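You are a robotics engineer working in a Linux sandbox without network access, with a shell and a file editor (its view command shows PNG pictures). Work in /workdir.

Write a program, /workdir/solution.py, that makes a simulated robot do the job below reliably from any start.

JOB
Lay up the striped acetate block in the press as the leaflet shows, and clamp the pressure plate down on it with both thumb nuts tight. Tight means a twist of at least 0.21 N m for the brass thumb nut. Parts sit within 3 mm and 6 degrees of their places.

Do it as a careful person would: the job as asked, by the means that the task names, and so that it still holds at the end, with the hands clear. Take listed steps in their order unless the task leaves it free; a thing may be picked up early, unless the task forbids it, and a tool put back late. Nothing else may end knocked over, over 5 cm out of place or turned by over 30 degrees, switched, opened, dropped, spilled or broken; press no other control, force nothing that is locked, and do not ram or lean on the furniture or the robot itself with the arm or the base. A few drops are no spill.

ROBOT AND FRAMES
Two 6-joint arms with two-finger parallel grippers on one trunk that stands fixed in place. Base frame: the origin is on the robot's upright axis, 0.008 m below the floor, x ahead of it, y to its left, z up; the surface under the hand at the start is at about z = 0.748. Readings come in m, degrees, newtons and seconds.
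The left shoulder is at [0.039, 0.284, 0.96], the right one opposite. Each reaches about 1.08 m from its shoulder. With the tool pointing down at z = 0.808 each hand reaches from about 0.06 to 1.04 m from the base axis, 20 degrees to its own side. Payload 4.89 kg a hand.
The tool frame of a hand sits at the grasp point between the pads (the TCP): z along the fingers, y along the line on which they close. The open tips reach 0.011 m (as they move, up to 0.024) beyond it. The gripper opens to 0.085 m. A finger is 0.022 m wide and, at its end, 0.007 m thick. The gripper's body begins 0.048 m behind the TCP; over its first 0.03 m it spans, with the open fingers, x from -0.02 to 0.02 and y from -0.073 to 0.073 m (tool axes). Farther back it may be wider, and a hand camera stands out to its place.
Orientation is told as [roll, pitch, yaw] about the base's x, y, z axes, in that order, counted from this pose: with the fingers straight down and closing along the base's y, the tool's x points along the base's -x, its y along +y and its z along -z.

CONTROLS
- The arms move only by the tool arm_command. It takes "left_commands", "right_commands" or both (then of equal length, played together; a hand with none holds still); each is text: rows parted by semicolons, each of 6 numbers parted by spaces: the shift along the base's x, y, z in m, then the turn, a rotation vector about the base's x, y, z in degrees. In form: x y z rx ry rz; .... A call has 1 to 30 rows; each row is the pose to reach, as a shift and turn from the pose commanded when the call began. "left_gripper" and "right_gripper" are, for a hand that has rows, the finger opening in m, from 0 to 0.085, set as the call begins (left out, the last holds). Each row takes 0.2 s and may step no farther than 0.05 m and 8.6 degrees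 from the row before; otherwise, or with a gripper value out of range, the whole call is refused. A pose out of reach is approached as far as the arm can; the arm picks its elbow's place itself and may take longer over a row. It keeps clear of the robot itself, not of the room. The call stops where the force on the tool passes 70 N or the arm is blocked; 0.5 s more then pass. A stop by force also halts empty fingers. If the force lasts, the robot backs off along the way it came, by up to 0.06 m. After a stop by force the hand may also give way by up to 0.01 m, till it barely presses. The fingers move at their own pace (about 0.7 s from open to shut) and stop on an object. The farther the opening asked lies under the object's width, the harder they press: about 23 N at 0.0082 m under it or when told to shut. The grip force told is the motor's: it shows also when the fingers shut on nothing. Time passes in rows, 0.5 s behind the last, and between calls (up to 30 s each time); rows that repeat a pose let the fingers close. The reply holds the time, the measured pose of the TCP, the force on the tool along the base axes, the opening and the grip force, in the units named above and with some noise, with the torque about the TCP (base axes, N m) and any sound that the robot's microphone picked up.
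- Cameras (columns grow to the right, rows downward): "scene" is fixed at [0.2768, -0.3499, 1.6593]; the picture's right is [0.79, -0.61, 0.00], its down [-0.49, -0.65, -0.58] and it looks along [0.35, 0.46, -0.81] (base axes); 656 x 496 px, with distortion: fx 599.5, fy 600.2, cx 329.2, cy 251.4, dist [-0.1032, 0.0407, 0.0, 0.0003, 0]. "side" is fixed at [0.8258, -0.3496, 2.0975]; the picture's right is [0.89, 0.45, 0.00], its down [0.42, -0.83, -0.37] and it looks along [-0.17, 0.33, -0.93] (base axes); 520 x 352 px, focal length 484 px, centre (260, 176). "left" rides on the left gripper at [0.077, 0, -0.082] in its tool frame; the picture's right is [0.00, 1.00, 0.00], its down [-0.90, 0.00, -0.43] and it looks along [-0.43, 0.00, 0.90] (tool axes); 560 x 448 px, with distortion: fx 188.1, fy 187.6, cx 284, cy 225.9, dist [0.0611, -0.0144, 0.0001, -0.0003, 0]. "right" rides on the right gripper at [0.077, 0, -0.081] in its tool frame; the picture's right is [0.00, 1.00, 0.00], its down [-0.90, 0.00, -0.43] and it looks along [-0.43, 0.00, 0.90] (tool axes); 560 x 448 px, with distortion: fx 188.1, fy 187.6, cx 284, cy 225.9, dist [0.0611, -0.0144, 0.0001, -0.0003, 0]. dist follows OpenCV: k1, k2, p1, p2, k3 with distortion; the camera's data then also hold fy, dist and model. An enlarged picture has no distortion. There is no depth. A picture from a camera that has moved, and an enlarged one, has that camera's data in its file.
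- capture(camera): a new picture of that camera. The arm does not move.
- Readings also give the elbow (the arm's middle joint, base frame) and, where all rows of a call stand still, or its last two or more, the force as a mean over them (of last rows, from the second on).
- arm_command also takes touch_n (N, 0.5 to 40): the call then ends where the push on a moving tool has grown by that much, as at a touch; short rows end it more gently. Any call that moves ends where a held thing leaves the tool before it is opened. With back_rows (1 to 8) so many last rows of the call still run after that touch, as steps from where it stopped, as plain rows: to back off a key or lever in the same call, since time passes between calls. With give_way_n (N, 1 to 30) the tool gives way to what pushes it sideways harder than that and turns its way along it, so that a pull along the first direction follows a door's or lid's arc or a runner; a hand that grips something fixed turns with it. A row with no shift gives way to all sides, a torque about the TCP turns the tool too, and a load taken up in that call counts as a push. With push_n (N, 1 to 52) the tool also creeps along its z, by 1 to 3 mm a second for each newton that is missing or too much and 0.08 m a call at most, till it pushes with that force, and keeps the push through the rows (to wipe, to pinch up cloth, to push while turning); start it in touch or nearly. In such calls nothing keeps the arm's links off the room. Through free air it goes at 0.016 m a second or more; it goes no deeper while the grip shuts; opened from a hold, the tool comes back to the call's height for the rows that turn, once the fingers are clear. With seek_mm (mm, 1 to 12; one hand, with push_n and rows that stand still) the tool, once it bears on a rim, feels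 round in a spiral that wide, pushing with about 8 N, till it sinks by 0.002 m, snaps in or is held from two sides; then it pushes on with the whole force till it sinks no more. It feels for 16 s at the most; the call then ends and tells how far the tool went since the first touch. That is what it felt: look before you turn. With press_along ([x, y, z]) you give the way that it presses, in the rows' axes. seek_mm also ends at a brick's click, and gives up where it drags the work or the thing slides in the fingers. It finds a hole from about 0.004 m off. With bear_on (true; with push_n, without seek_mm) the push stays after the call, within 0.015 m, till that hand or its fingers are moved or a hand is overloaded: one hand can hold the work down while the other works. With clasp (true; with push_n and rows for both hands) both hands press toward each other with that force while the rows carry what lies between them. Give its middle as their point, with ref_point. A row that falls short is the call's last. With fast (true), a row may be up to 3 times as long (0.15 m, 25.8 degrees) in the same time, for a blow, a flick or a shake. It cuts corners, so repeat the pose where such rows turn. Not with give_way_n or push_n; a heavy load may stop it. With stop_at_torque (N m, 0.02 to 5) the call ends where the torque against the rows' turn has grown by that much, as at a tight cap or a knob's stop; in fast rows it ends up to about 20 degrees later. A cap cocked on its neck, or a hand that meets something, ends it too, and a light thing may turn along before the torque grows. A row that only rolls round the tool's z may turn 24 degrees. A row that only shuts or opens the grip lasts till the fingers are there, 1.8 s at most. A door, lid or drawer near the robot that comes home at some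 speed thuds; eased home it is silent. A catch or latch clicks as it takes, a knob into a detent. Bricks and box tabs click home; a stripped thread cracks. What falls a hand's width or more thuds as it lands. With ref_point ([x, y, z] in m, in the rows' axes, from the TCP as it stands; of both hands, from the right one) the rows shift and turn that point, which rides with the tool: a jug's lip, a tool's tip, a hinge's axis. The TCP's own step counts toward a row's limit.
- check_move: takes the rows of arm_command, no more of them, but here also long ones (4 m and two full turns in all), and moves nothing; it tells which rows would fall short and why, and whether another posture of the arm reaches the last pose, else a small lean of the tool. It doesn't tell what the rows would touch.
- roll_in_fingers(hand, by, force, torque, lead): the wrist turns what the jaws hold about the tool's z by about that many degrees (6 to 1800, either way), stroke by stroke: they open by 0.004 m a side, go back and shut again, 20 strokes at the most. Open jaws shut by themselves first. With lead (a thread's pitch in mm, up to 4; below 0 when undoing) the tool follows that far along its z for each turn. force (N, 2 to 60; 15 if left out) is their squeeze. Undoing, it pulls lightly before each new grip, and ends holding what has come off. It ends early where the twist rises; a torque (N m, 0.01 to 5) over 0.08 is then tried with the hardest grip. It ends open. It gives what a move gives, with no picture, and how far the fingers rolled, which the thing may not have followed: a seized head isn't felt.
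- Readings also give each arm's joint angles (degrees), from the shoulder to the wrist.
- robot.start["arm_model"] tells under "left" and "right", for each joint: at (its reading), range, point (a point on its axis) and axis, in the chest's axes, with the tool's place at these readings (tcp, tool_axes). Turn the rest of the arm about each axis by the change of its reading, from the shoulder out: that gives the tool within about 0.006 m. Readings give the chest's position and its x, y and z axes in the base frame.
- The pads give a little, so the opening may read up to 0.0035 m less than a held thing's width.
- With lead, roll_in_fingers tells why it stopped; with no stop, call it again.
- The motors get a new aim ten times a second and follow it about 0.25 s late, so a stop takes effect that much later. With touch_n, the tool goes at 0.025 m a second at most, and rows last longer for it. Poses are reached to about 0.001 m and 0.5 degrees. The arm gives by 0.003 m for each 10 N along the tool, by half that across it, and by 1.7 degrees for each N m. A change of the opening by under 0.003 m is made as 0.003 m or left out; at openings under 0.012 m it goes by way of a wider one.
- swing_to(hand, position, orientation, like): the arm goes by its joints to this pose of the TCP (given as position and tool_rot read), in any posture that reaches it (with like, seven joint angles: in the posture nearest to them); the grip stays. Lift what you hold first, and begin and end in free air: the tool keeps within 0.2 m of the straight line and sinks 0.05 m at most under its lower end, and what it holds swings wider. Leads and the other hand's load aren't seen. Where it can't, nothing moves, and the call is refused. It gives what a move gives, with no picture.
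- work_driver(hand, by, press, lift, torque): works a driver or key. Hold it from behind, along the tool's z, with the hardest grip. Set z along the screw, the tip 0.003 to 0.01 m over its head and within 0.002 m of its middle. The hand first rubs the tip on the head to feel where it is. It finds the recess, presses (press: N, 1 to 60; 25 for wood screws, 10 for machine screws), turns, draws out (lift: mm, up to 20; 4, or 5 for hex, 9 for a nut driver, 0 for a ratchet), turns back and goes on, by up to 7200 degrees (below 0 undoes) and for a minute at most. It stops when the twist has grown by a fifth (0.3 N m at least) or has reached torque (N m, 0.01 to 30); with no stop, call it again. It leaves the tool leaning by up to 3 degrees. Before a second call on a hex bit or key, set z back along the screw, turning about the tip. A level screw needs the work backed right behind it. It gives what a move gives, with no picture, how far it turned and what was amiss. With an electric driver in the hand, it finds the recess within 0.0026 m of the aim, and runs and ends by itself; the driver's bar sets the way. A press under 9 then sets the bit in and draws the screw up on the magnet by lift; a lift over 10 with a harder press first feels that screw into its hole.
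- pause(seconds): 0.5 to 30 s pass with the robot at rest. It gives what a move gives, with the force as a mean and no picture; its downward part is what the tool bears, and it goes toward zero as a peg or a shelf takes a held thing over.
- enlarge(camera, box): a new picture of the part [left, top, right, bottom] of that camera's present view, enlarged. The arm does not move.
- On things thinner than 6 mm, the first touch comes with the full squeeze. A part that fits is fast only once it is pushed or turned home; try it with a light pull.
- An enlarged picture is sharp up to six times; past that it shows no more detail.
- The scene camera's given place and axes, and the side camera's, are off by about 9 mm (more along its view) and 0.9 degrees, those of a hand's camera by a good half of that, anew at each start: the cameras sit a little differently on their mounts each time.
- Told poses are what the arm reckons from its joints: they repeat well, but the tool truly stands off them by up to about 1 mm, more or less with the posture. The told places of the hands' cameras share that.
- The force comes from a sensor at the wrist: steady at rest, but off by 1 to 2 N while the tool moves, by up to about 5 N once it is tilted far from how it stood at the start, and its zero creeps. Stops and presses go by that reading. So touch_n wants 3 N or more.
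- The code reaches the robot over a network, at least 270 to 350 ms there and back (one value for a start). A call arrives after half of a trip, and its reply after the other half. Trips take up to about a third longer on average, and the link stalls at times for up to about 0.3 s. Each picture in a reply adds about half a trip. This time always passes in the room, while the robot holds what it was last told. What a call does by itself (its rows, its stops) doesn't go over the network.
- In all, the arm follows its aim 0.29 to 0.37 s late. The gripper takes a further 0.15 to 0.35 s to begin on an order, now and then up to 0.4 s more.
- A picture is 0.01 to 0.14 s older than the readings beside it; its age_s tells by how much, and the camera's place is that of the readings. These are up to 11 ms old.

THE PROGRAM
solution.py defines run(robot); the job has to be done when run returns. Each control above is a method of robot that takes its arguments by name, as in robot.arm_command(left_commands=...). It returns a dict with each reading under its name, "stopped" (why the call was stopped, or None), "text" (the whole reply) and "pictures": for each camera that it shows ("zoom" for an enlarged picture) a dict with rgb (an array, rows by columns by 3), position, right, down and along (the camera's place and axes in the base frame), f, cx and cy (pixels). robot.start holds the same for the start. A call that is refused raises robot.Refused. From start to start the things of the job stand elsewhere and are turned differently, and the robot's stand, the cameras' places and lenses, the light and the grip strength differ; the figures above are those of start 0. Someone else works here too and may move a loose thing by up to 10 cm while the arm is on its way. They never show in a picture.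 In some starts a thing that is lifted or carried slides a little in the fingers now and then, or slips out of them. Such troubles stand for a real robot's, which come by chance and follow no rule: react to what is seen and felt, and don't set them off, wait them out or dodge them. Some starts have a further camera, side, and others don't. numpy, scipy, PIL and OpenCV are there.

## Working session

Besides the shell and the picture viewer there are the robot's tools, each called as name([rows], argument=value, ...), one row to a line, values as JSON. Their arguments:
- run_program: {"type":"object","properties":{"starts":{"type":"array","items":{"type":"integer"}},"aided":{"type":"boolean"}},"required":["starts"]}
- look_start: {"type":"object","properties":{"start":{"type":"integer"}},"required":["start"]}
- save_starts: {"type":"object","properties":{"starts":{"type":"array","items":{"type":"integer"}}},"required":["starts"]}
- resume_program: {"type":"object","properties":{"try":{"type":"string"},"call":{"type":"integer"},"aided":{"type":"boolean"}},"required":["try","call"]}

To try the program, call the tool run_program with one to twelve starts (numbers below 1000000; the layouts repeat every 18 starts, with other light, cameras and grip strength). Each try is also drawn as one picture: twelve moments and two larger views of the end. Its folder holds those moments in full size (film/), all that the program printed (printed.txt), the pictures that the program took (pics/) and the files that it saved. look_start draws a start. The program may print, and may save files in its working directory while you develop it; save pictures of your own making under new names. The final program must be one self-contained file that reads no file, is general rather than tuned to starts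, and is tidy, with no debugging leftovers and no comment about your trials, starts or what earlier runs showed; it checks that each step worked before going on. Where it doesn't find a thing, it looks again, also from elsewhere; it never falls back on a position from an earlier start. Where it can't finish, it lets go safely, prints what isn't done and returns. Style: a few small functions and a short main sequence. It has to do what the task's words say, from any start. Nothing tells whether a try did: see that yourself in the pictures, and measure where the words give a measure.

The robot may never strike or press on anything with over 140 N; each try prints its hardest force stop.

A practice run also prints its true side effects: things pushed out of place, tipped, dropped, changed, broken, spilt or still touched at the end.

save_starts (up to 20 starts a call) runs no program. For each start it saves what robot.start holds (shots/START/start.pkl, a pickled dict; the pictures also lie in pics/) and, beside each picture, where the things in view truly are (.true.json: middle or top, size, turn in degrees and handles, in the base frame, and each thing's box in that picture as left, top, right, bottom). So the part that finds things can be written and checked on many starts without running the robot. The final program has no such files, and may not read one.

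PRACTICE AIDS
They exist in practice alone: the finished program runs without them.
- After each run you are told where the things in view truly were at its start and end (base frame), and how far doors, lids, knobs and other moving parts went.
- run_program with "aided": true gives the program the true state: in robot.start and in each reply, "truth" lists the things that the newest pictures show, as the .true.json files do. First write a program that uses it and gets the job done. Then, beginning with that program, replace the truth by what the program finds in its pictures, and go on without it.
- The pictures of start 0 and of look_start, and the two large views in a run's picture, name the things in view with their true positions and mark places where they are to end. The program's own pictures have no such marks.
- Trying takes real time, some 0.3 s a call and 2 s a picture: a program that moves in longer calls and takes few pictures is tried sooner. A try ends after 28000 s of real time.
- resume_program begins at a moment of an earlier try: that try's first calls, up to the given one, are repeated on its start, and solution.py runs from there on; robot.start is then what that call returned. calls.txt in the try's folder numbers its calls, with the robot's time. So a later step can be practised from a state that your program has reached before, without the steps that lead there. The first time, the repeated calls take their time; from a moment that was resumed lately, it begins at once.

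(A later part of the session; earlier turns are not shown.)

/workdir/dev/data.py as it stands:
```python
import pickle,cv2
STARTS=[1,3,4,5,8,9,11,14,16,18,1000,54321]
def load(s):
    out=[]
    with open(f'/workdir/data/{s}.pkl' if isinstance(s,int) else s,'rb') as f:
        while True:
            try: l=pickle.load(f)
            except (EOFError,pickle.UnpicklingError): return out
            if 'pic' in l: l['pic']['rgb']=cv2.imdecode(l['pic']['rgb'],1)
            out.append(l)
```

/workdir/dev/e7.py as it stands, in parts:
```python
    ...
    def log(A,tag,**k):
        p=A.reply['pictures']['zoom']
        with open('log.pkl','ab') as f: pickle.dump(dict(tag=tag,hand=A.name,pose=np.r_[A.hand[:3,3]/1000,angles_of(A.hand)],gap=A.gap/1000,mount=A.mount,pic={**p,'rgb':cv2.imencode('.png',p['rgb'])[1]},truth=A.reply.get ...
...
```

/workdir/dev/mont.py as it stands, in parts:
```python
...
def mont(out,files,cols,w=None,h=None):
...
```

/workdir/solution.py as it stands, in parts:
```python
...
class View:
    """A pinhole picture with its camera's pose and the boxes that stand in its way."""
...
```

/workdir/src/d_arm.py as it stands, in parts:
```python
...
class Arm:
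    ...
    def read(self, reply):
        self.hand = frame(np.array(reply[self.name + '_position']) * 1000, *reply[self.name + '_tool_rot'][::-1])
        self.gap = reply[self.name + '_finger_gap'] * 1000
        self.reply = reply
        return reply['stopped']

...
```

run_program(starts=[36,38,42,43,46,48,49,51,53,37,45,40], aided=true)

```text
start 36: the program crashed; ended at 6 s after 4 calls; force stops 0; side effects: none; picture: runs/012_start36/film.png
truly, at the start (base frame, m): acetate press middle [0.618, 0.16, 0.775], turned 168.0 degrees; black acetate bar middle [0.623, -0.158, 0.762], turned -87.0 degrees; cream acetate bar middle [0.658, 0.456, 0.762], turned -117.0 degrees; brown acetate bar middle [0.703, -0.152, 0.762], turned -83.0 degrees; orange acetate bar middle [0.652, 0.492, 0.762], turned -87.0 degrees; teal acetate bar middle [0.568, 0.531, 0.762], turned -85.0 degrees; red acetate bar middle [0.606, -0.007, 0.762], turned -94.0 degrees; yellow acetate bar middle [0.583, 0.348, 0.762], turned -87.0 degrees; red acetate bar middle [0.572, 0.486, 0.762], turned -85.0 degrees; teal acetate bar middle [0.731, -0.008, 0.762], turned -152.0 degrees; orange acetate bar middle [0.7, 0.373, 0.762], turned 178.0 degrees; brown acetate bar middle [0.701, 0.282, 0.757], turned -157.0 degrees; cream acetate bar middle [0.673, -0.051, 0.762], turned -177.0 degrees; black acetate bar middle [0.6, -0.061, 0.762], turned 68.0 degrees; pressure plate middle [0.74, 0.453, 0.767], turned -85.0 degrees; brass thumb nut middle [0.779, -0.046, 0.761], turned -85.0 degrees
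truly, at the end (base frame, m): acetate press middle [0.618, 0.16, 0.775], turned 168.0 degrees; black acetate bar middle [0.623, -0.158, 0.762], turned -87.0 degrees; cream acetate bar middle [0.658, 0.456, 0.762], turned -117.0 degrees; brown acetate bar middle [0.703, -0.152, 0.762], turned -83.0 degrees; orange acetate bar middle [0.652, 0.492, 0.762], turned -87.0 degrees; teal acetate bar middle [0.568, 0.531, 0.762], turned -85.0 degrees; red acetate bar middle [0.606, -0.007, 0.762], turned -94.0 degrees; yellow acetate bar middle [0.583, 0.348, 0.762], turned -87.0 degrees; red acetate bar middle [0.572, 0.486, 0.762], turned -85.0 degrees; teal acetate bar middle [0.731, -0.008, 0.762], turned -152.0 degrees; orange acetate bar middle [0.7, 0.373, 0.762], turned 178.0 degrees; brown acetate bar middle [0.701, 0.282, 0.757], turned -157.0 degrees; cream acetate bar middle [0.673, -0.051, 0.762], turned -177.0 degrees; black acetate bar middle [0.6, -0.061, 0.762], turned 68.0 degrees; pressure plate middle [0.74, 0.453, 0.767], turned -85.0 degrees; brass thumb nut middle [0.779, -0.046, 0.761], turned -85.0 degrees
Traceback (most recent call last):
  File "solution.py", line 282, in run
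    print(A.move(frame((360,290*A.side,1120))),A.calibrate(),A.mount[:3,3]);log(A,'fing')
                                               ~~~~~~~~~~~^^
  File "solution.py", line 264, in calibrate
    view = self.look(corners_of(self.hand, (30, 76, 44)))
  File "solution.py", line 257, in look
    self.read(reply)
    ~~~~~~~~~^^^^^^^
  File "solution.py", line 218, in read
    self.hand = frame(np.array(reply[self.name + '_position']) * 1000, *reply[self.name + '_tool_rot'][::-1])
                               ~~~~~^^^^^^^^^^^^^^^^^^^^^^^^^
KeyError: 'right_position'

start 38: the program crashed; ended at 6 s after 4 calls; force stops 0; side effects: none; picture: runs/012_start38/film.png
truly, at the start (base frame, m): acetate press middle [0.741, -0.029, 0.762], turned 33.0 degrees; black acetate bar middle [0.604, -0.377, 0.749], turned -98.0 degrees; cream acetate bar middle [0.69, 0.209, 0.749], turned -118.0 degrees; brown acetate bar middle [0.684, -0.385, 0.749], turned -94.0 degrees; orange acetate bar middle [0.751, 0.264, 0.749], turned -98.0 degrees; teal acetate bar middle [0.676, 0.318, 0.749], turned -96.0 degrees; red acetate bar middle [0.755, -0.232, 0.749], turned -109.0 degrees; yellow acetate bar middle [0.658, 0.135, 0.749], turned -98.0 degrees; red acetate bar middle [0.672, 0.272, 0.749], turned -96.0 degrees; teal acetate bar middle [0.673, -0.238, 0.749], turned 56.0 degrees; orange acetate bar middle [0.764, 0.201, 0.749], turned 125.0 degrees; brown acetate bar middle [0.751, 0.129, 0.749], turned 122.0 degrees; cream acetate bar middle [0.595, -0.277, 0.749], turned -19.0 degrees; black acetate bar middle [0.587, -0.153, 0.744], turned -3.0 degrees; pressure plate middle [0.831, 0.21, 0.754], turned -96.0 degrees; brass thumb nut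 middle [0.779, -0.295, 0.748], turned -96.0 degrees
truly, at the end (base frame, m): acetate press middle [0.741, -0.029, 0.762], turned 33.0 degrees; black acetate bar middle [0.604, -0.377, 0.749], turned -98.0 degrees; cream acetate bar middle [0.69, 0.209, 0.749], turned -118.0 degrees; brown acetate bar middle [0.684, -0.385, 0.749], turned -94.0 degrees; orange acetate bar middle [0.751, 0.264, 0.749], turned -98.0 degrees; teal acetate bar middle [0.676, 0.318, 0.749], turned -96.0 degrees; red acetate bar middle [0.755, -0.232, 0.749], turned -109.0 degrees; yellow acetate bar middle [0.658, 0.135, 0.749], turned -98.0 degrees; red acetate bar middle [0.672, 0.272, 0.749], turned -96.0 degrees; teal acetate bar middle [0.673, -0.238, 0.749], turned 56.0 degrees; orange acetate bar middle [0.764, 0.201, 0.749], turned 125.0 degrees; brown acetate bar middle [0.751, 0.129, 0.749], turned 122.0 degrees; cream acetate bar middle [0.595, -0.277, 0.749], turned -19.0 degrees; black acetate bar middle [0.587, -0.153, 0.744], turned -3.0 degrees; pressure plate middle [0.831, 0.21, 0.754], turned -96.0 degrees; brass thumb nut middle [0.779, -0.295, 0.748], turned -96.0 degrees
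Traceback (most recent call last):
  File "solution.py", line 282, in run
    print(A.move(frame((360,290*A.side,1120))),A.calibrate(),A.mount[:3,3]);log(A,'fing')
                                               ~~~~~~~~~~~^^
  File "solution.py", line 264, in calibrate
    view = self.look(corners_of(self.hand, (30, 76, 44)))
  File "solution.py", line 257, in look
    self.read(reply)
    ~~~~~~~~~^^^^^^^
  File "solution.py", line 218, in read
    self.hand = frame(np.array(reply[self.name + '_position']) * 1000, *reply[self.name + '_tool_rot'][::-1])
                               ~~~~~^^^^^^^^^^^^^^^^^^^^^^^^^
KeyError: 'right_position'

start 42: the program crashed; ended at 6 s after 4 calls; force stops 0; side effects: none; picture: runs/012_start42/film.png
truly, at the start (base frame, m): acetate press middle [0.828, 0.115, 0.76], turned 127.0 degrees; black acetate bar middle [0.734, -0.235, 0.747], turned -90.0 degrees; cream acetate bar middle [0.781, 0.302, 0.747], turned 98.0 degrees; brown acetate bar middle [0.814, -0.233, 0.747], turned -86.0 degrees; orange acetate bar middle [0.793, 0.423, 0.747], turned -89.0 degrees; teal acetate bar middle [0.711, 0.465, 0.747], turned -87.0 degrees; red acetate bar middle [0.81, -0.076, 0.747], turned -115.0 degrees; yellow acetate bar middle [0.708, 0.3, 0.747], turned -165.0 degrees; red acetate bar middle [0.713, 0.419, 0.747], turned -87.0 degrees; teal acetate bar middle [0.81, -0.113, 0.747], turned -86.0 degrees; orange acetate bar middle [0.797, 0.331, 0.747], turned -89.0 degrees; brown acetate bar middle [0.804, 0.384, 0.747], turned 85.0 degrees; cream acetate bar middle [0.768, -0.155, 0.747], turned 53.0 degrees; black acetate bar middle [0.822, -0.17, 0.747], turned -18.0 degrees; pressure plate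 middle [0.88, 0.381, 0.752], turned -87.0 degrees; brass thumb nut middle [0.896, -0.13, 0.746], turned -88.0 degrees
truly, at the end (base frame, m): acetate press middle [0.828, 0.115, 0.76], turned 127.0 degrees; black acetate bar middle [0.734, -0.235, 0.747], turned -90.0 degrees; cream acetate bar middle [0.781, 0.302, 0.747], turned 98.0 degrees; brown acetate bar middle [0.814, -0.233, 0.747], turned -86.0 degrees; orange acetate bar middle [0.793, 0.423, 0.747], turned -89.0 degrees; teal acetate bar middle [0.711, 0.465, 0.747], turned -87.0 degrees; red acetate bar middle [0.81, -0.076, 0.747], turned -115.0 degrees; yellow acetate bar middle [0.708, 0.3, 0.747], turned -165.0 degrees; red acetate bar middle [0.713, 0.419, 0.747], turned -87.0 degrees; teal acetate bar middle [0.81, -0.113, 0.747], turned -86.0 degrees; orange acetate bar middle [0.797, 0.331, 0.747], turned -89.0 degrees; brown acetate bar middle [0.804, 0.384, 0.747], turned 85.0 degrees; cream acetate bar middle [0.768, -0.155, 0.747], turned 53.0 degrees; black acetate bar middle [0.822, -0.17, 0.747], turned -18.0 degrees; pressure plate middle [0.88, 0.381, 0.752], turned -87.0 degrees; brass thumb nut middle [0.896, -0.13, 0.746], turned -88.0 degrees
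Traceback (most recent call last):
  File "solution.py", line 282, in run
    print(A.move(frame((360,290*A.side,1120))),A.calibrate(),A.mount[:3,3]);log(A,'fing')
                                               ~~~~~~~~~~~^^
  File "solution.py", line 264, in calibrate
    view = self.look(corners_of(self.hand, (30, 76, 44)))
  File "solution.py", line 257, in look
    self.read(reply)
    ~~~~~~~~~^^^^^^^
  File "solution.py", line 218, in read
    self.hand = frame(np.array(reply[self.name + '_position']) * 1000, *reply[self.name + '_tool_rot'][::-1])
                               ~~~~~^^^^^^^^^^^^^^^^^^^^^^^^^
KeyError: 'right_position'

start 43: the program crashed; ended at 6 s after 4 calls; force stops 0; side effects: none; picture: runs/012_start43/film.png
truly, at the start (base frame, m): acetate press middle [0.677, 0.068, 0.764], turned -91.0 degrees; black acetate bar middle [0.612, -0.275, 0.751], turned -93.0 degrees; cream acetate bar middle [0.725, 0.322, 0.751], turned 97.0 degrees; brown acetate bar middle [0.692, -0.277, 0.751], turned -89.0 degrees; orange acetate bar middle [0.718, 0.367, 0.751], turned -94.0 degrees; teal acetate bar middle [0.64, 0.417, 0.751], turned -92.0 degrees; red acetate bar middle [0.619, -0.192, 0.751], turned 152.0 degrees; yellow acetate bar middle [0.615, 0.231, 0.751], turned 118.0 degrees; red acetate bar middle [0.638, 0.371, 0.751], turned -92.0 degrees; teal acetate bar middle [0.725, -0.111, 0.751], turned -76.0 degrees; orange acetate bar middle [0.7, 0.246, 0.751], turned -29.0 degrees; brown acetate bar middle [0.634, 0.279, 0.751], turned -92.0 degrees; cream acetate bar middle [0.753, -0.053, 0.746], turned 136.0 degrees; black acetate bar middle [0.693, -0.217, 0.751], turned -93.0 degrees; pressure plate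 middle [0.801, 0.318, 0.756], turned -92.0 degrees; brass thumb nut middle [0.779, -0.178, 0.749], turned -91.0 degrees
truly, at the end (base frame, m): acetate press middle [0.677, 0.068, 0.764], turned -91.0 degrees; black acetate bar middle [0.612, -0.275, 0.751], turned -93.0 degrees; cream acetate bar middle [0.725, 0.322, 0.751], turned 97.0 degrees; brown acetate bar middle [0.692, -0.277, 0.751], turned -89.0 degrees; orange acetate bar middle [0.718, 0.367, 0.751], turned -94.0 degrees; teal acetate bar middle [0.64, 0.417, 0.751], turned -92.0 degrees; red acetate bar middle [0.619, -0.192, 0.751], turned 152.0 degrees; yellow acetate bar middle [0.615, 0.231, 0.751], turned 118.0 degrees; red acetate bar middle [0.638, 0.371, 0.751], turned -92.0 degrees; teal acetate bar middle [0.725, -0.111, 0.751], turned -76.0 degrees; orange acetate bar middle [0.7, 0.246, 0.751], turned -29.0 degrees; brown acetate bar middle [0.634, 0.279, 0.751], turned -92.0 degrees; cream acetate bar middle [0.753, -0.053, 0.746], turned 136.0 degrees; black acetate bar middle [0.693, -0.217, 0.751], turned -93.0 degrees; pressure plate middle [0.801, 0.318, 0.756], turned -92.0 degrees; brass thumb nut middle [0.779, -0.178, 0.749], turned -91.0 degrees
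Traceback (most recent call last):
  File "solution.py", line 282, in run
    print(A.move(frame((360,290*A.side,1120))),A.calibrate(),A.mount[:3,3]);log(A,'fing')
                                               ~~~~~~~~~~~^^
  File "solution.py", line 264, in calibrate
    view = self.look(corners_of(self.hand, (30, 76, 44)))
  File "solution.py", line 257, in look
    self.read(reply)
    ~~~~~~~~~^^^^^^^
  File "solution.py", line 218, in read
    self.hand = frame(np.array(reply[self.name + '_position']) * 1000, *reply[self.name + '_tool_rot'][::-1])
                               ~~~~~^^^^^^^^^^^^^^^^^^^^^^^^^
KeyError: 'right_position'

start 46: the program crashed; ended at 6 s after 4 calls; force stops 0; side effects: none; picture: runs/012_start46/film.png
truly, at the start (base frame, m): acetate press middle [0.632, 0.042, 0.764], turned 23.0 degrees; black acetate bar middle [0.587, -0.282, 0.751], turned -97.0 degrees; cream acetate bar middle [0.669, 0.312, 0.751], turned -69.0 degrees; brown acetate bar middle [0.667, -0.29, 0.751], turned -93.0 degrees; orange acetate bar middle [0.727, 0.358, 0.751], turned -98.0 degrees; teal acetate bar middle [0.652, 0.412, 0.751], turned -96.0 degrees; red acetate bar middle [0.696, -0.141, 0.751], turned -85.0 degrees; yellow acetate bar middle [0.688, 0.221, 0.751], turned -36.0 degrees; red acetate bar middle [0.648, 0.366, 0.751], turned -96.0 degrees; teal acetate bar middle [0.678, -0.17, 0.751], turned -93.0 degrees; orange acetate bar middle [0.736, 0.155, 0.746], turned 78.0 degrees; brown acetate bar middle [0.639, 0.274, 0.751], turned -96.0 degrees; cream acetate bar middle [0.573, -0.186, 0.751], turned -37.0 degrees; black acetate bar middle [0.683, -0.239, 0.751], turned 9.0 degrees; pressure plate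 middle [0.808, 0.304, 0.756], turned -96.0 degrees; brass thumb nut middle [0.761, -0.199, 0.749], turned -95.0 degrees
truly, at the end (base frame, m): acetate press middle [0.632, 0.042, 0.764], turned 23.0 degrees; black acetate bar middle [0.587, -0.282, 0.751], turned -97.0 degrees; cream acetate bar middle [0.669, 0.312, 0.751], turned -69.0 degrees; brown acetate bar middle [0.667, -0.29, 0.751], turned -93.0 degrees; orange acetate bar middle [0.727, 0.358, 0.751], turned -98.0 degrees; teal acetate bar middle [0.652, 0.412, 0.751], turned -96.0 degrees; red acetate bar middle [0.696, -0.141, 0.751], turned -85.0 degrees; yellow acetate bar middle [0.688, 0.221, 0.751], turned -36.0 degrees; red acetate bar middle [0.648, 0.366, 0.751], turned -96.0 degrees; teal acetate bar middle [0.678, -0.17, 0.751], turned -93.0 degrees; orange acetate bar middle [0.736, 0.155, 0.746], turned 78.0 degrees; brown acetate bar middle [0.639, 0.274, 0.751], turned -96.0 degrees; cream acetate bar middle [0.573, -0.186, 0.751], turned -37.0 degrees; black acetate bar middle [0.683, -0.239, 0.751], turned 9.0 degrees; pressure plate middle [0.808, 0.304, 0.756], turned -96.0 degrees; brass thumb nut middle [0.761, -0.199, 0.749], turned -95.0 degrees
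Traceback (most recent call last):
  File "solution.py", line 282, in run
    print(A.move(frame((360,290*A.side,1120))),A.calibrate(),A.mount[:3,3]);log(A,'fing')
                                               ~~~~~~~~~~~^^
  File "solution.py", line 264, in calibrate
    view = self.look(corners_of(self.hand, (30, 76, 44)))
  File "solution.py", line 257, in look
    self.read(reply)
    ~~~~~~~~~^^^^^^^
  File "solution.py", line 218, in read
    self.hand = frame(np.array(reply[self.name + '_position']) * 1000, *reply[self.name + '_tool_rot'][::-1])
                               ~~~~~^^^^^^^^^^^^^^^^^^^^^^^^^
KeyError: 'right_position'

start 48: the program crashed; ended at 6 s after 4 calls; force stops 0; side effects: none; picture: runs/012_start48/film.png
truly, at the start (base frame, m): acetate press middle [0.784, 0.155, 0.769], turned 10.0 degrees; black acetate bar middle [0.779, -0.214, 0.756], turned -88.0 degrees; cream acetate bar middle [0.746, 0.39, 0.756], turned -87.0 degrees; brown acetate bar middle [0.859, -0.209, 0.756], turned -84.0 degrees; orange acetate bar middle [0.823, 0.441, 0.756], turned -89.0 degrees; teal acetate bar middle [0.741, 0.482, 0.756], turned -87.0 degrees; red acetate bar middle [0.812, -0.043, 0.756], turned 109.0 degrees; yellow acetate bar middle [0.819, 0.306, 0.756], turned -75.0 degrees; red acetate bar middle [0.744, 0.436, 0.756], turned -87.0 degrees; teal acetate bar middle [0.871, -0.105, 0.756], turned 71.0 degrees; orange acetate bar middle [0.831, 0.387, 0.756], turned 68.0 degrees; brown acetate bar middle [0.749, 0.344, 0.756], turned -87.0 degrees; cream acetate bar middle [0.736, 0.022, 0.751], turned -112.0 degrees; black acetate bar middle [0.855, -0.149, 0.756], turned -88.0 degrees; pressure plate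 middle [0.911, 0.4, 0.761], turned -87.0 degrees; brass thumb nut middle [0.938, -0.103, 0.754], turned -86.0 degrees
truly, at the end (base frame, m): acetate press middle [0.784, 0.155, 0.769], turned 10.0 degrees; black acetate bar middle [0.779, -0.214, 0.756], turned -88.0 degrees; cream acetate bar middle [0.746, 0.39, 0.756], turned -87.0 degrees; brown acetate bar middle [0.859, -0.209, 0.756], turned -84.0 degrees; orange acetate bar middle [0.823, 0.441, 0.756], turned -89.0 degrees; teal acetate bar middle [0.741, 0.482, 0.756], turned -87.0 degrees; red acetate bar middle [0.812, -0.043, 0.756], turned 109.0 degrees; yellow acetate bar middle [0.819, 0.306, 0.756], turned -75.0 degrees; red acetate bar middle [0.744, 0.436, 0.756], turned -87.0 degrees; teal acetate bar middle [0.871, -0.105, 0.756], turned 71.0 degrees; orange acetate bar middle [0.831, 0.387, 0.756], turned 68.0 degrees; brown acetate bar middle [0.749, 0.344, 0.756], turned -87.0 degrees; cream acetate bar middle [0.736, 0.022, 0.751], turned -112.0 degrees; black acetate bar middle [0.855, -0.149, 0.756], turned -88.0 degrees; pressure plate middle [0.911, 0.4, 0.761], turned -87.0 degrees; brass thumb nut middle [0.938, -0.103, 0.754], turned -86.0 degrees
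Traceback (most recent call last):
  File "solution.py", line 282, in run
    print(A.move(frame((360,290*A.side,1120))),A.calibrate(),A.mount[:3,3]);log(A,'fing')
                                               ~~~~~~~~~~~^^
  File "solution.py", line 264, in calibrate
    view = self.look(corners_of(self.hand, (30, 76, 44)))
  File "solution.py", line 257, in look
    self.read(reply)
    ~~~~~~~~~^^^^^^^
  File "solution.py", line 218, in read
    self.hand = frame(np.array(reply[self.name + '_position']) * 1000, *reply[self.name + '_tool_rot'][::-1])
                               ~~~~~^^^^^^^^^^^^^^^^^^^^^^^^^
KeyError: 'right_position'

start 49: the program crashed; ended at 6 s after 4 calls; force stops 0; side effects: none; picture: runs/012_start49/film.png
truly, at the start (base frame, m): acetate press middle [0.791, 0.154, 0.771], turned -27.0 degrees; black acetate bar middle [0.775, -0.191, 0.758], turned -91.0 degrees; cream acetate bar middle [0.829, 0.32, 0.758], turned -36.0 degrees; brown acetate bar middle [0.855, -0.19, 0.758], turned -87.0 degrees; orange acetate bar middle [0.843, 0.456, 0.758], turned -91.0 degrees; teal acetate bar middle [0.763, 0.501, 0.758], turned -89.0 degrees; red acetate bar middle [0.773, -0.071, 0.758], turned -87.0 degrees; yellow acetate bar middle [0.751, 0.414, 0.758], turned 100.0 degrees; red acetate bar middle [0.763, 0.455, 0.758], turned -89.0 degrees; teal acetate bar middle [0.812, -0.041, 0.758], turned 85.0 degrees; orange acetate bar middle [0.885, 0.344, 0.758], turned 178.0 degrees; brown acetate bar middle [0.751, 0.318, 0.758], turned -24.0 degrees; cream acetate bar middle [0.753, -0.121, 0.758], turned -51.0 degrees; black acetate bar middle [0.854, -0.13, 0.758], turned -91.0 degrees; pressure plate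 middle [0.929, 0.412, 0.763], turned -89.0 degrees; brass thumb nut middle [0.938, -0.088, 0.757], turned -89.0 degrees
truly, at the end (base frame, m): acetate press middle [0.791, 0.154, 0.771], turned -27.0 degrees; black acetate bar middle [0.775, -0.191, 0.758], turned -91.0 degrees; cream acetate bar middle [0.829, 0.32, 0.758], turned -36.0 degrees; brown acetate bar middle [0.855, -0.19, 0.758], turned -87.0 degrees; orange acetate bar middle [0.843, 0.456, 0.758], turned -91.0 degrees; teal acetate bar middle [0.763, 0.501, 0.758], turned -89.0 degrees; red acetate bar middle [0.773, -0.071, 0.758], turned -87.0 degrees; yellow acetate bar middle [0.751, 0.414, 0.758], turned 100.0 degrees; red acetate bar middle [0.763, 0.455, 0.758], turned -89.0 degrees; teal acetate bar middle [0.812, -0.041, 0.758], turned 85.0 degrees; orange acetate bar middle [0.885, 0.344, 0.758], turned 178.0 degrees; brown acetate bar middle [0.751, 0.318, 0.758], turned -24.0 degrees; cream acetate bar middle [0.753, -0.121, 0.758], turned -51.0 degrees; black acetate bar middle [0.854, -0.13, 0.758], turned -91.0 degrees; pressure plate middle [0.929, 0.412, 0.763], turned -89.0 degrees; brass thumb nut middle [0.938, -0.088, 0.757], turned -89.0 degrees
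Traceback (most recent call last):
  File "solution.py", line 282, in run
    print(A.move(frame((360,290*A.side,1120))),A.calibrate(),A.mount[:3,3]);log(A,'fing')
                                               ~~~~~~~~~~~^^
  File "solution.py", line 264, in calibrate
    view = self.look(corners_of(self.hand, (30, 76, 44)))
  File "solution.py", line 257, in look
    self.read(reply)
    ~~~~~~~~~^^^^^^^
  File "solution.py", line 218, in read
    self.hand = frame(np.array(reply[self.name + '_position']) * 1000, *reply[self.name + '_tool_rot'][::-1])
                               ~~~~~^^^^^^^^^^^^^^^^^^^^^^^^^
KeyError: 'right_position'

start 51: the program crashed; ended at 6 s after 4 calls; force stops 0; side effects: none; picture: runs/012_start51/film.png
truly, at the start (base frame, m): acetate press middle [0.801, 0.144, 0.757], turned -145.0 degrees; black acetate bar middle [0.777, -0.187, 0.744], turned -86.0 degrees; cream acetate bar middle [0.712, 0.4, 0.744], turned -82.0 degrees; brown acetate bar middle [0.856, -0.179, 0.744], turned -82.0 degrees; orange acetate bar middle [0.785, 0.457, 0.744], turned -84.0 degrees; teal acetate bar middle [0.699, 0.491, 0.744], turned -82.0 degrees; red acetate bar middle [0.748, -0.03, 0.744], turned -111.0 degrees; yellow acetate bar middle [0.754, 0.312, 0.744], turned 1.0 degrees; red acetate bar middle [0.706, 0.446, 0.744], turned -82.0 degrees; teal acetate bar middle [0.816, -0.025, 0.744], turned -103.0 degrees; orange acetate bar middle [0.828, 0.411, 0.744], turned -174.0 degrees; brown acetate bar middle [0.779, 0.409, 0.744], turned -84.0 degrees; cream acetate bar middle [0.751, -0.126, 0.744], turned 44.0 degrees; black acetate bar middle [0.85, -0.119, 0.744], turned -86.0 degrees; pressure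 plate middle [0.875, 0.423, 0.749], turned -82.0 degrees; brass thumb nut middle [0.931, -0.071, 0.743], turned -84.0 degrees
truly, at the end (base frame, m): acetate press middle [0.801, 0.144, 0.757], turned -145.0 degrees; black acetate bar middle [0.777, -0.187, 0.744], turned -86.0 degrees; cream acetate bar middle [0.712, 0.4, 0.744], turned -82.0 degrees; brown acetate bar middle [0.856, -0.179, 0.744], turned -82.0 degrees; orange acetate bar middle [0.785, 0.457, 0.744], turned -84.0 degrees; teal acetate bar middle [0.699, 0.491, 0.744], turned -82.0 degrees; red acetate bar middle [0.748, -0.03, 0.744], turned -111.0 degrees; yellow acetate bar middle [0.754, 0.312, 0.744], turned 1.0 degrees; red acetate bar middle [0.706, 0.446, 0.744], turned -82.0 degrees; teal acetate bar middle [0.816, -0.025, 0.744], turned -103.0 degrees; orange acetate bar middle [0.828, 0.411, 0.744], turned -174.0 degrees; brown acetate bar middle [0.779, 0.409, 0.744], turned -84.0 degrees; cream acetate bar middle [0.751, -0.126, 0.744], turned 44.0 degrees; black acetate bar middle [0.85, -0.119, 0.744], turned -86.0 degrees; pressure plate middle [0.875, 0.423, 0.749], turned -82.0 degrees; brass thumb nut middle [0.931, -0.071, 0.743], turned -84.0 degrees
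Traceback (most recent call last):
  File "solution.py", line 282, in run
    print(A.move(frame((360,290*A.side,1120))),A.calibrate(),A.mount[:3,3]);log(A,'fing')
                                               ~~~~~~~~~~~^^
  File "solution.py", line 264, in calibrate
    view = self.look(corners_of(self.hand, (30, 76, 44)))
  File "solution.py", line 257, in look
    self.read(reply)
    ~~~~~~~~~^^^^^^^
  File "solution.py", line 218, in read
    self.hand = frame(np.array(reply[self.name + '_position']) * 1000, *reply[self.name + '_tool_rot'][::-1])
                               ~~~~~^^^^^^^^^^^^^^^^^^^^^^^^^
KeyError: 'right_position'

start 53: the program crashed; ended at 6 s after 4 calls; force stops 0; side effects: none; picture: runs/012_start53/film.png
truly, at the start (base frame, m): acetate press middle [0.759, 0.063, 0.758], turned 171.0 degrees; black acetate bar middle [0.723, -0.23, 0.745], turned -92.0 degrees; cream acetate bar middle [0.814, 0.312, 0.745], turned -103.0 degrees; brown acetate bar middle [0.803, -0.231, 0.745], turned -88.0 degrees; orange acetate bar middle [0.805, 0.417, 0.745], turned -94.0 degrees; teal acetate bar middle [0.727, 0.466, 0.745], turned -92.0 degrees; red acetate bar middle [0.723, -0.11, 0.745], turned -88.0 degrees; yellow acetate bar middle [0.72, 0.282, 0.745], turned -94.0 degrees; red acetate bar middle [0.725, 0.42, 0.745], turned -92.0 degrees; teal acetate bar middle [0.749, -0.067, 0.745], turned 105.0 degrees; orange acetate bar middle [0.809, 0.261, 0.745], turned 100.0 degrees; brown acetate bar middle [0.722, 0.328, 0.745], turned -92.0 degrees; cream acetate bar middle [0.723, -0.17, 0.745], turned -88.0 degrees; black acetate bar middle [0.856, -0.078, 0.745], turned 94.0 degrees; pressure plate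 middle [0.889, 0.368, 0.75], turned -92.0 degrees; brass thumb nut middle [0.888, -0.131, 0.744], turned -90.0 degrees
truly, at the end (base frame, m): acetate press middle [0.759, 0.063, 0.758], turned 171.0 degrees; black acetate bar middle [0.723, -0.23, 0.745], turned -92.0 degrees; cream acetate bar middle [0.814, 0.312, 0.745], turned -103.0 degrees; brown acetate bar middle [0.803, -0.231, 0.745], turned -88.0 degrees; orange acetate bar middle [0.805, 0.417, 0.745], turned -94.0 degrees; teal acetate bar middle [0.727, 0.466, 0.745], turned -92.0 degrees; red acetate bar middle [0.723, -0.11, 0.745], turned -88.0 degrees; yellow acetate bar middle [0.72, 0.282, 0.745], turned -94.0 degrees; red acetate bar middle [0.725, 0.42, 0.745], turned -92.0 degrees; teal acetate bar middle [0.749, -0.067, 0.745], turned 105.0 degrees; orange acetate bar middle [0.809, 0.261, 0.745], turned 100.0 degrees; brown acetate bar middle [0.722, 0.328, 0.745], turned -92.0 degrees; cream acetate bar middle [0.723, -0.17, 0.745], turned -88.0 degrees; black acetate bar middle [0.856, -0.078, 0.745], turned 94.0 degrees; pressure plate middle [0.889, 0.368, 0.75], turned -92.0 degrees; brass thumb nut middle [0.888, -0.131, 0.744], turned -90.0 degrees
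Traceback (most recent call last):
  File "solution.py", line 282, in run
    print(A.move(frame((360,290*A.side,1120))),A.calibrate(),A.mount[:3,3]);log(A,'fing')
                                               ~~~~~~~~~~~^^
  File "solution.py", line 264, in calibrate
    view = self.look(corners_of(self.hand, (30, 76, 44)))
  File "solution.py", line 257, in look
    self.read(reply)
    ~~~~~~~~~^^^^^^^
  File "solution.py", line 218, in read
    self.hand = frame(np.array(reply[self.name + '_position']) * 1000, *reply[self.name + '_tool_rot'][::-1])
                               ~~~~~^^^^^^^^^^^^^^^^^^^^^^^^^
KeyError: 'right_position'

start 37: the program crashed; ended at 6 s after 4 calls; force stops 0; side effects: none; picture: runs/012_start37/film.png
truly, at the start (base frame, m): acetate press middle [0.798, 0.087, 0.769], turned -153.0 degrees; black acetate bar middle [0.738, -0.221, 0.756], turned -90.0 degrees; cream acetate bar middle [0.742, 0.375, 0.756], turned 3.0 degrees; brown acetate bar middle [0.818, -0.218, 0.756], turned -86.0 degrees; orange acetate bar middle [0.796, 0.417, 0.756], turned -93.0 degrees; teal acetate bar middle [0.716, 0.464, 0.756], turned -91.0 degrees; red acetate bar middle [0.725, -0.063, 0.756], turned 46.0 degrees; yellow acetate bar middle [0.714, 0.28, 0.756], turned -93.0 degrees; red acetate bar middle [0.716, 0.418, 0.756], turned -91.0 degrees; teal acetate bar middle [0.806, -0.057, 0.756], turned -115.0 degrees; orange acetate bar middle [0.795, 0.29, 0.756], turned 162.0 degrees; brown acetate bar middle [0.715, 0.326, 0.756], turned -91.0 degrees; cream acetate bar middle [0.736, -0.161, 0.756], turned -86.0 degrees; black acetate bar middle [0.833, -0.12, 0.756], turned -153.0 degrees; pressure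 plate middle [0.88, 0.37, 0.761], turned -91.0 degrees; brass thumb nut middle [0.9, -0.115, 0.754], turned -88.0 degrees
truly, at the end (base frame, m): acetate press middle [0.798, 0.087, 0.769], turned -153.0 degrees; black acetate bar middle [0.738, -0.221, 0.756], turned -90.0 degrees; cream acetate bar middle [0.742, 0.375, 0.756], turned 3.0 degrees; brown acetate bar middle [0.818, -0.218, 0.756], turned -86.0 degrees; orange acetate bar middle [0.796, 0.417, 0.756], turned -93.0 degrees; teal acetate bar middle [0.716, 0.464, 0.756], turned -91.0 degrees; red acetate bar middle [0.725, -0.063, 0.756], turned 46.0 degrees; yellow acetate bar middle [0.714, 0.28, 0.756], turned -93.0 degrees; red acetate bar middle [0.716, 0.418, 0.756], turned -91.0 degrees; teal acetate bar middle [0.806, -0.057, 0.756], turned -115.0 degrees; orange acetate bar middle [0.795, 0.29, 0.756], turned 162.0 degrees; brown acetate bar middle [0.715, 0.326, 0.756], turned -91.0 degrees; cream acetate bar middle [0.736, -0.161, 0.756], turned -86.0 degrees; black acetate bar middle [0.833, -0.12, 0.756], turned -153.0 degrees; pressure plate middle [0.88, 0.37, 0.761], turned -91.0 degrees; brass thumb nut middle [0.9, -0.115, 0.754], turned -88.0 degrees
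Traceback (most recent call last):
  File "solution.py", line 282, in run
    print(A.move(frame((360,290*A.side,1120))),A.calibrate(),A.mount[:3,3]);log(A,'fing')
                                               ~~~~~~~~~~~^^
  File "solution.py", line 264, in calibrate
    view = self.look(corners_of(self.hand, (30, 76, 44)))
  File "solution.py", line 257, in look
    self.read(reply)
    ~~~~~~~~~^^^^^^^
  File "solution.py", line 218, in read
    self.hand = frame(np.array(reply[self.name + '_position']) * 1000, *reply[self.name + '_tool_rot'][::-1])
                               ~~~~~^^^^^^^^^^^^^^^^^^^^^^^^^
KeyError: 'right_position'

start 45: the program crashed; ended at 5 s after 4 calls; force stops 0; side effects: none; picture: runs/012_start45/film.png
truly, at the start (base frame, m): acetate press middle [0.823, 0.193, 0.765], turned 19.0 degrees; black acetate bar middle [0.771, -0.137, 0.752], turned -85.0 degrees; cream acetate bar middle [0.71, 0.456, 0.752], turned 48.0 degrees; brown acetate bar middle [0.85, -0.127, 0.752], turned -81.0 degrees; orange acetate bar middle [0.776, 0.508, 0.752], turned -88.0 degrees; teal acetate bar middle [0.692, 0.548, 0.752], turned -86.0 degrees; red acetate bar middle [0.732, 0.019, 0.752], turned 118.0 degrees; yellow acetate bar middle [0.789, 0.361, 0.752], turned 125.0 degrees; red acetate bar middle [0.696, 0.502, 0.752], turned -86.0 degrees; teal acetate bar middle [0.85, 0.09, 0.747], turned 25.0 degrees; orange acetate bar middle [0.719, 0.392, 0.752], turned -23.0 degrees; brown acetate bar middle [0.803, 0.469, 0.752], turned -78.0 degrees; cream acetate bar middle [0.804, -0.073, 0.752], turned 47.0 degrees; black acetate bar middle [0.876, -0.073, 0.752], turned 41.0 degrees; pressure plate middle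 [0.864, 0.468, 0.757], turned -86.0 degrees; brass thumb nut middle [0.922, -0.018, 0.75], turned -83.0 degrees
truly, at the end (base frame, m): acetate press middle [0.823, 0.193, 0.765], turned 19.0 degrees; black acetate bar middle [0.771, -0.137, 0.752], turned -85.0 degrees; cream acetate bar middle [0.71, 0.456, 0.752], turned 48.0 degrees; brown acetate bar middle [0.85, -0.127, 0.752], turned -81.0 degrees; orange acetate bar middle [0.776, 0.508, 0.752], turned -88.0 degrees; teal acetate bar middle [0.692, 0.548, 0.752], turned -86.0 degrees; red acetate bar middle [0.732, 0.019, 0.752], turned 118.0 degrees; yellow acetate bar middle [0.789, 0.361, 0.752], turned 125.0 degrees; red acetate bar middle [0.696, 0.502, 0.752], turned -86.0 degrees; teal acetate bar middle [0.85, 0.09, 0.747], turned 25.0 degrees; orange acetate bar middle [0.719, 0.392, 0.752], turned -23.0 degrees; brown acetate bar middle [0.803, 0.469, 0.752], turned -78.0 degrees; cream acetate bar middle [0.804, -0.073, 0.752], turned 47.0 degrees; black acetate bar middle [0.876, -0.073, 0.752], turned 41.0 degrees; pressure plate middle [0.864, 0.468, 0.757], turned -86.0 degrees; brass thumb nut middle [0.922, -0.018, 0.75], turned -83.0 degrees
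Traceback (most recent call last):
  File "solution.py", line 282, in run
    print(A.move(frame((360,290*A.side,1120))),A.calibrate(),A.mount[:3,3]);log(A,'fing')
                                               ~~~~~~~~~~~^^
  File "solution.py", line 264, in calibrate
    view = self.look(corners_of(self.hand, (30, 76, 44)))
  File "solution.py", line 257, in look
    self.read(reply)
    ~~~~~~~~~^^^^^^^
  File "solution.py", line 218, in read
    self.hand = frame(np.array(reply[self.name + '_position']) * 1000, *reply[self.name + '_tool_rot'][::-1])
                               ~~~~~^^^^^^^^^^^^^^^^^^^^^^^^^
KeyError: 'right_position'

start 40: the program crashed; ended at 6 s after 4 calls; force stops 0; side effects: none; picture: runs/012_start40/film.png
truly, at the start (base frame, m): acetate press middle [0.782, -0.033, 0.776], turned -20.0 degrees; black acetate bar middle [0.728, -0.378, 0.763], turned -97.0 degrees; cream acetate bar middle [0.787, 0.219, 0.763], turned -97.0 degrees; brown acetate bar middle [0.808, -0.385, 0.763], turned -93.0 degrees; orange acetate bar middle [0.872, 0.254, 0.763], turned -99.0 degrees; teal acetate bar middle [0.799, 0.31, 0.763], turned -97.0 degrees; red acetate bar middle [0.78, -0.322, 0.763], turned 124.0 degrees; yellow acetate bar middle [0.79, 0.164, 0.763], turned 126.0 degrees; red acetate bar middle [0.793, 0.264, 0.763], turned -97.0 degrees; teal acetate bar middle [0.844, -0.163, 0.758], turned 117.0 degrees; orange acetate bar middle [0.859, 0.095, 0.763], turned 80.0 degrees; brown acetate bar middle [0.858, 0.212, 0.763], turned -83.0 degrees; cream acetate bar middle [0.801, -0.238, 0.763], turned -159.0 degrees; black acetate bar middle [0.855, -0.334, 0.763], turned -18.0 degrees; pressure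 plate middle [0.951, 0.198, 0.768], turned -97.0 degrees; brass thumb nut middle [0.902, -0.293, 0.761], turned -95.0 degrees
truly, at the end (base frame, m): acetate press middle [0.782, -0.033, 0.776], turned -20.0 degrees; black acetate bar middle [0.728, -0.378, 0.763], turned -97.0 degrees; cream acetate bar middle [0.787, 0.219, 0.763], turned -97.0 degrees; brown acetate bar middle [0.808, -0.385, 0.763], turned -93.0 degrees; orange acetate bar middle [0.872, 0.254, 0.763], turned -99.0 degrees; teal acetate bar middle [0.799, 0.31, 0.763], turned -97.0 degrees; red acetate bar middle [0.78, -0.322, 0.763], turned 124.0 degrees; yellow acetate bar middle [0.79, 0.164, 0.763], turned 126.0 degrees; red acetate bar middle [0.793, 0.264, 0.763], turned -97.0 degrees; teal acetate bar middle [0.844, -0.163, 0.758], turned 117.0 degrees; orange acetate bar middle [0.859, 0.095, 0.763], turned 80.0 degrees; brown acetate bar middle [0.858, 0.212, 0.763], turned -83.0 degrees; cream acetate bar middle [0.801, -0.238, 0.763], turned -159.0 degrees; black acetate bar middle [0.855, -0.334, 0.763], turned -18.0 degrees; pressure plate middle [0.951, 0.198, 0.768], turned -97.0 degrees; brass thumb nut middle [0.902, -0.293, 0.761], turned -95.0 degrees
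Traceback (most recent call last):
  File "solution.py", line 282, in run
    print(A.move(frame((360,290*A.side,1120))),A.calibrate(),A.mount[:3,3]);log(A,'fing')
                                               ~~~~~~~~~~~^^
  File "solution.py", line 264, in calibrate
    view = self.look(corners_of(self.hand, (30, 76, 44)))
  File "solution.py", line 257, in look
    self.read(reply)
    ~~~~~~~~~^^^^^^^
  File "solution.py", line 218, in read
    self.hand = frame(np.array(reply[self.name + '_position']) * 1000, *reply[self.name + '_tool_rot'][::-1])
                               ~~~~~^^^^^^^^^^^^^^^^^^^^^^^^^
KeyError: 'right_position'
```

```bash
cd /workdir && python - <<'E'
s=open('src/d_arm.py').read()
s=s.replace("        self.read(reply)\n        return View(","        self.shot = reply\n        return View(")
open('src/d_arm.py','w').write(s)
s=open('dev/e7.py').read().replace("A.reply","A.shot");open('dev/e7.py','w').write(s)
E
cat src/*.py dev/e7.py > solution.py
```

```text
(no output)
```

run_program(starts=[36], aided=true)

```text
start 36: the program ran to its end; ended at 51 s after 40 calls; force stops 0; side effects: none; picture: runs/013_start36/film.png
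truly, at the start (base frame, m): acetate press middle [0.618, 0.16, 0.775], turned 168.0 degrees; black acetate bar middle [0.623, -0.158, 0.762], turned -87.0 degrees; cream acetate bar middle [0.658, 0.456, 0.762], turned -117.0 degrees; brown acetate bar middle [0.703, -0.152, 0.762], turned -83.0 degrees; orange acetate bar middle [0.652, 0.492, 0.762], turned -87.0 degrees; teal acetate bar middle [0.568, 0.531, 0.762], turned -85.0 degrees; red acetate bar middle [0.606, -0.007, 0.762], turned -94.0 degrees; yellow acetate bar middle [0.583, 0.348, 0.762], turned -87.0 degrees; red acetate bar middle [0.572, 0.486, 0.762], turned -85.0 degrees; teal acetate bar middle [0.731, -0.008, 0.762], turned -152.0 degrees; orange acetate bar middle [0.7, 0.373, 0.762], turned 178.0 degrees; brown acetate bar middle [0.701, 0.282, 0.757], turned -157.0 degrees; cream acetate bar middle [0.673, -0.051, 0.762], turned -177.0 degrees; black acetate bar middle [0.6, -0.061, 0.762], turned 68.0 degrees; pressure plate middle [0.74, 0.453, 0.767], turned -85.0 degrees; brass thumb nut middle [0.779, -0.046, 0.761], turned -85.0 degrees
truly, at the end (base frame, m): acetate press middle [0.618, 0.16, 0.775], turned 168.0 degrees; black acetate bar middle [0.623, -0.158, 0.762], turned -87.0 degrees; cream acetate bar middle [0.658, 0.456, 0.762], turned -117.0 degrees; brown acetate bar middle [0.703, -0.152, 0.762], turned -83.0 degrees; orange acetate bar middle [0.652, 0.492, 0.762], turned -87.0 degrees; teal acetate bar middle [0.568, 0.531, 0.762], turned -85.0 degrees; red acetate bar middle [0.606, -0.007, 0.762], turned -94.0 degrees; yellow acetate bar middle [0.583, 0.348, 0.762], turned -87.0 degrees; red acetate bar middle [0.572, 0.486, 0.762], turned -85.0 degrees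; teal acetate bar middle [0.731, -0.008, 0.762], turned -152.0 degrees; orange acetate bar middle [0.7, 0.373, 0.762], turned 178.0 degrees; brown acetate bar middle [0.701, 0.282, 0.757], turned -157.0 degrees; cream acetate bar middle [0.673, -0.051, 0.762], turned -177.0 degrees; black acetate bar middle [0.6, -0.061, 0.762], turned 68.0 degrees; pressure plate middle [0.74, 0.453, 0.767], turned -85.0 degrees; brass thumb nut middle [0.779, -0.046, 0.761], turned -85.0 degrees
```

```bash
cd /workdir && cat runs/013_start36/out.txt; python - <<'E'
import sys;sys.path.insert(0,'dev')
from data import *;from mont import mont
D=load('runs/013_start36/log.pkl');print([round(l['pic']['f']) for l in D])
mont('v/a.png',[l['pic']['rgb'][...,::-1] for l in D],5,340)
E
```

```text
None 1.0 [-1.    2.16 -1.27]
None 0.9916666666666667 [-2.41  0.44  4.12]
None [-0.2 -0.1  0. ] [ 0.  -0.1  0.2] [  0.2 -21.9   0. ] [ 0.  -0.1  0.2] [-77.56  -0.42  81.08] [-77.6   -0.28  81.1 ]
None [ 0.2 -0.4 -0.2] [ 0.1 -0.6 -0.1] [-0.1 -0.2  0. ] [ 0.1 -0.6 -0.1] [-77.62   0.16  81.17] [-77.6   -0.28  81.1 ]
None [-0.2  0.1  0.2] [-0.3  0.   0.2] [  0.1 -13.9  -0.1] [-0.3  0.   0.2] [-77.83   0.08  80.97] [-77.6   -0.28  81.1 ]
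None [0.  0.4 0.5] [0.1 0.2 0.4] [ -0.1 -21.8   0.2] [0.1 0.2 0.4] [-77.1   -0.59  81.89] [-76.86  -0.49  81.84]
None [ 0.5 -0.2  1.1] [ 0.4 -0.1  1.3] [ 0.  -0.1  0. ] [ 0.4 -0.1  1.3] [-77.06  -0.5   81.83] [-76.86  -0.49  81.84]
None [-0.2  0.  -1.1] [-0.2  0.  -1.1] [ -0.2 -13.9   0.2] [-0.2  0.  -1.1] [-76.89  -0.46  81.87] [-76.86  -0.49  81.84]
[587, 590, 354, 606, 345, 487, 408, 498, 349, 475, 598, 513, 356, 357, 476, 473, 402, 323, 457, 534]
```

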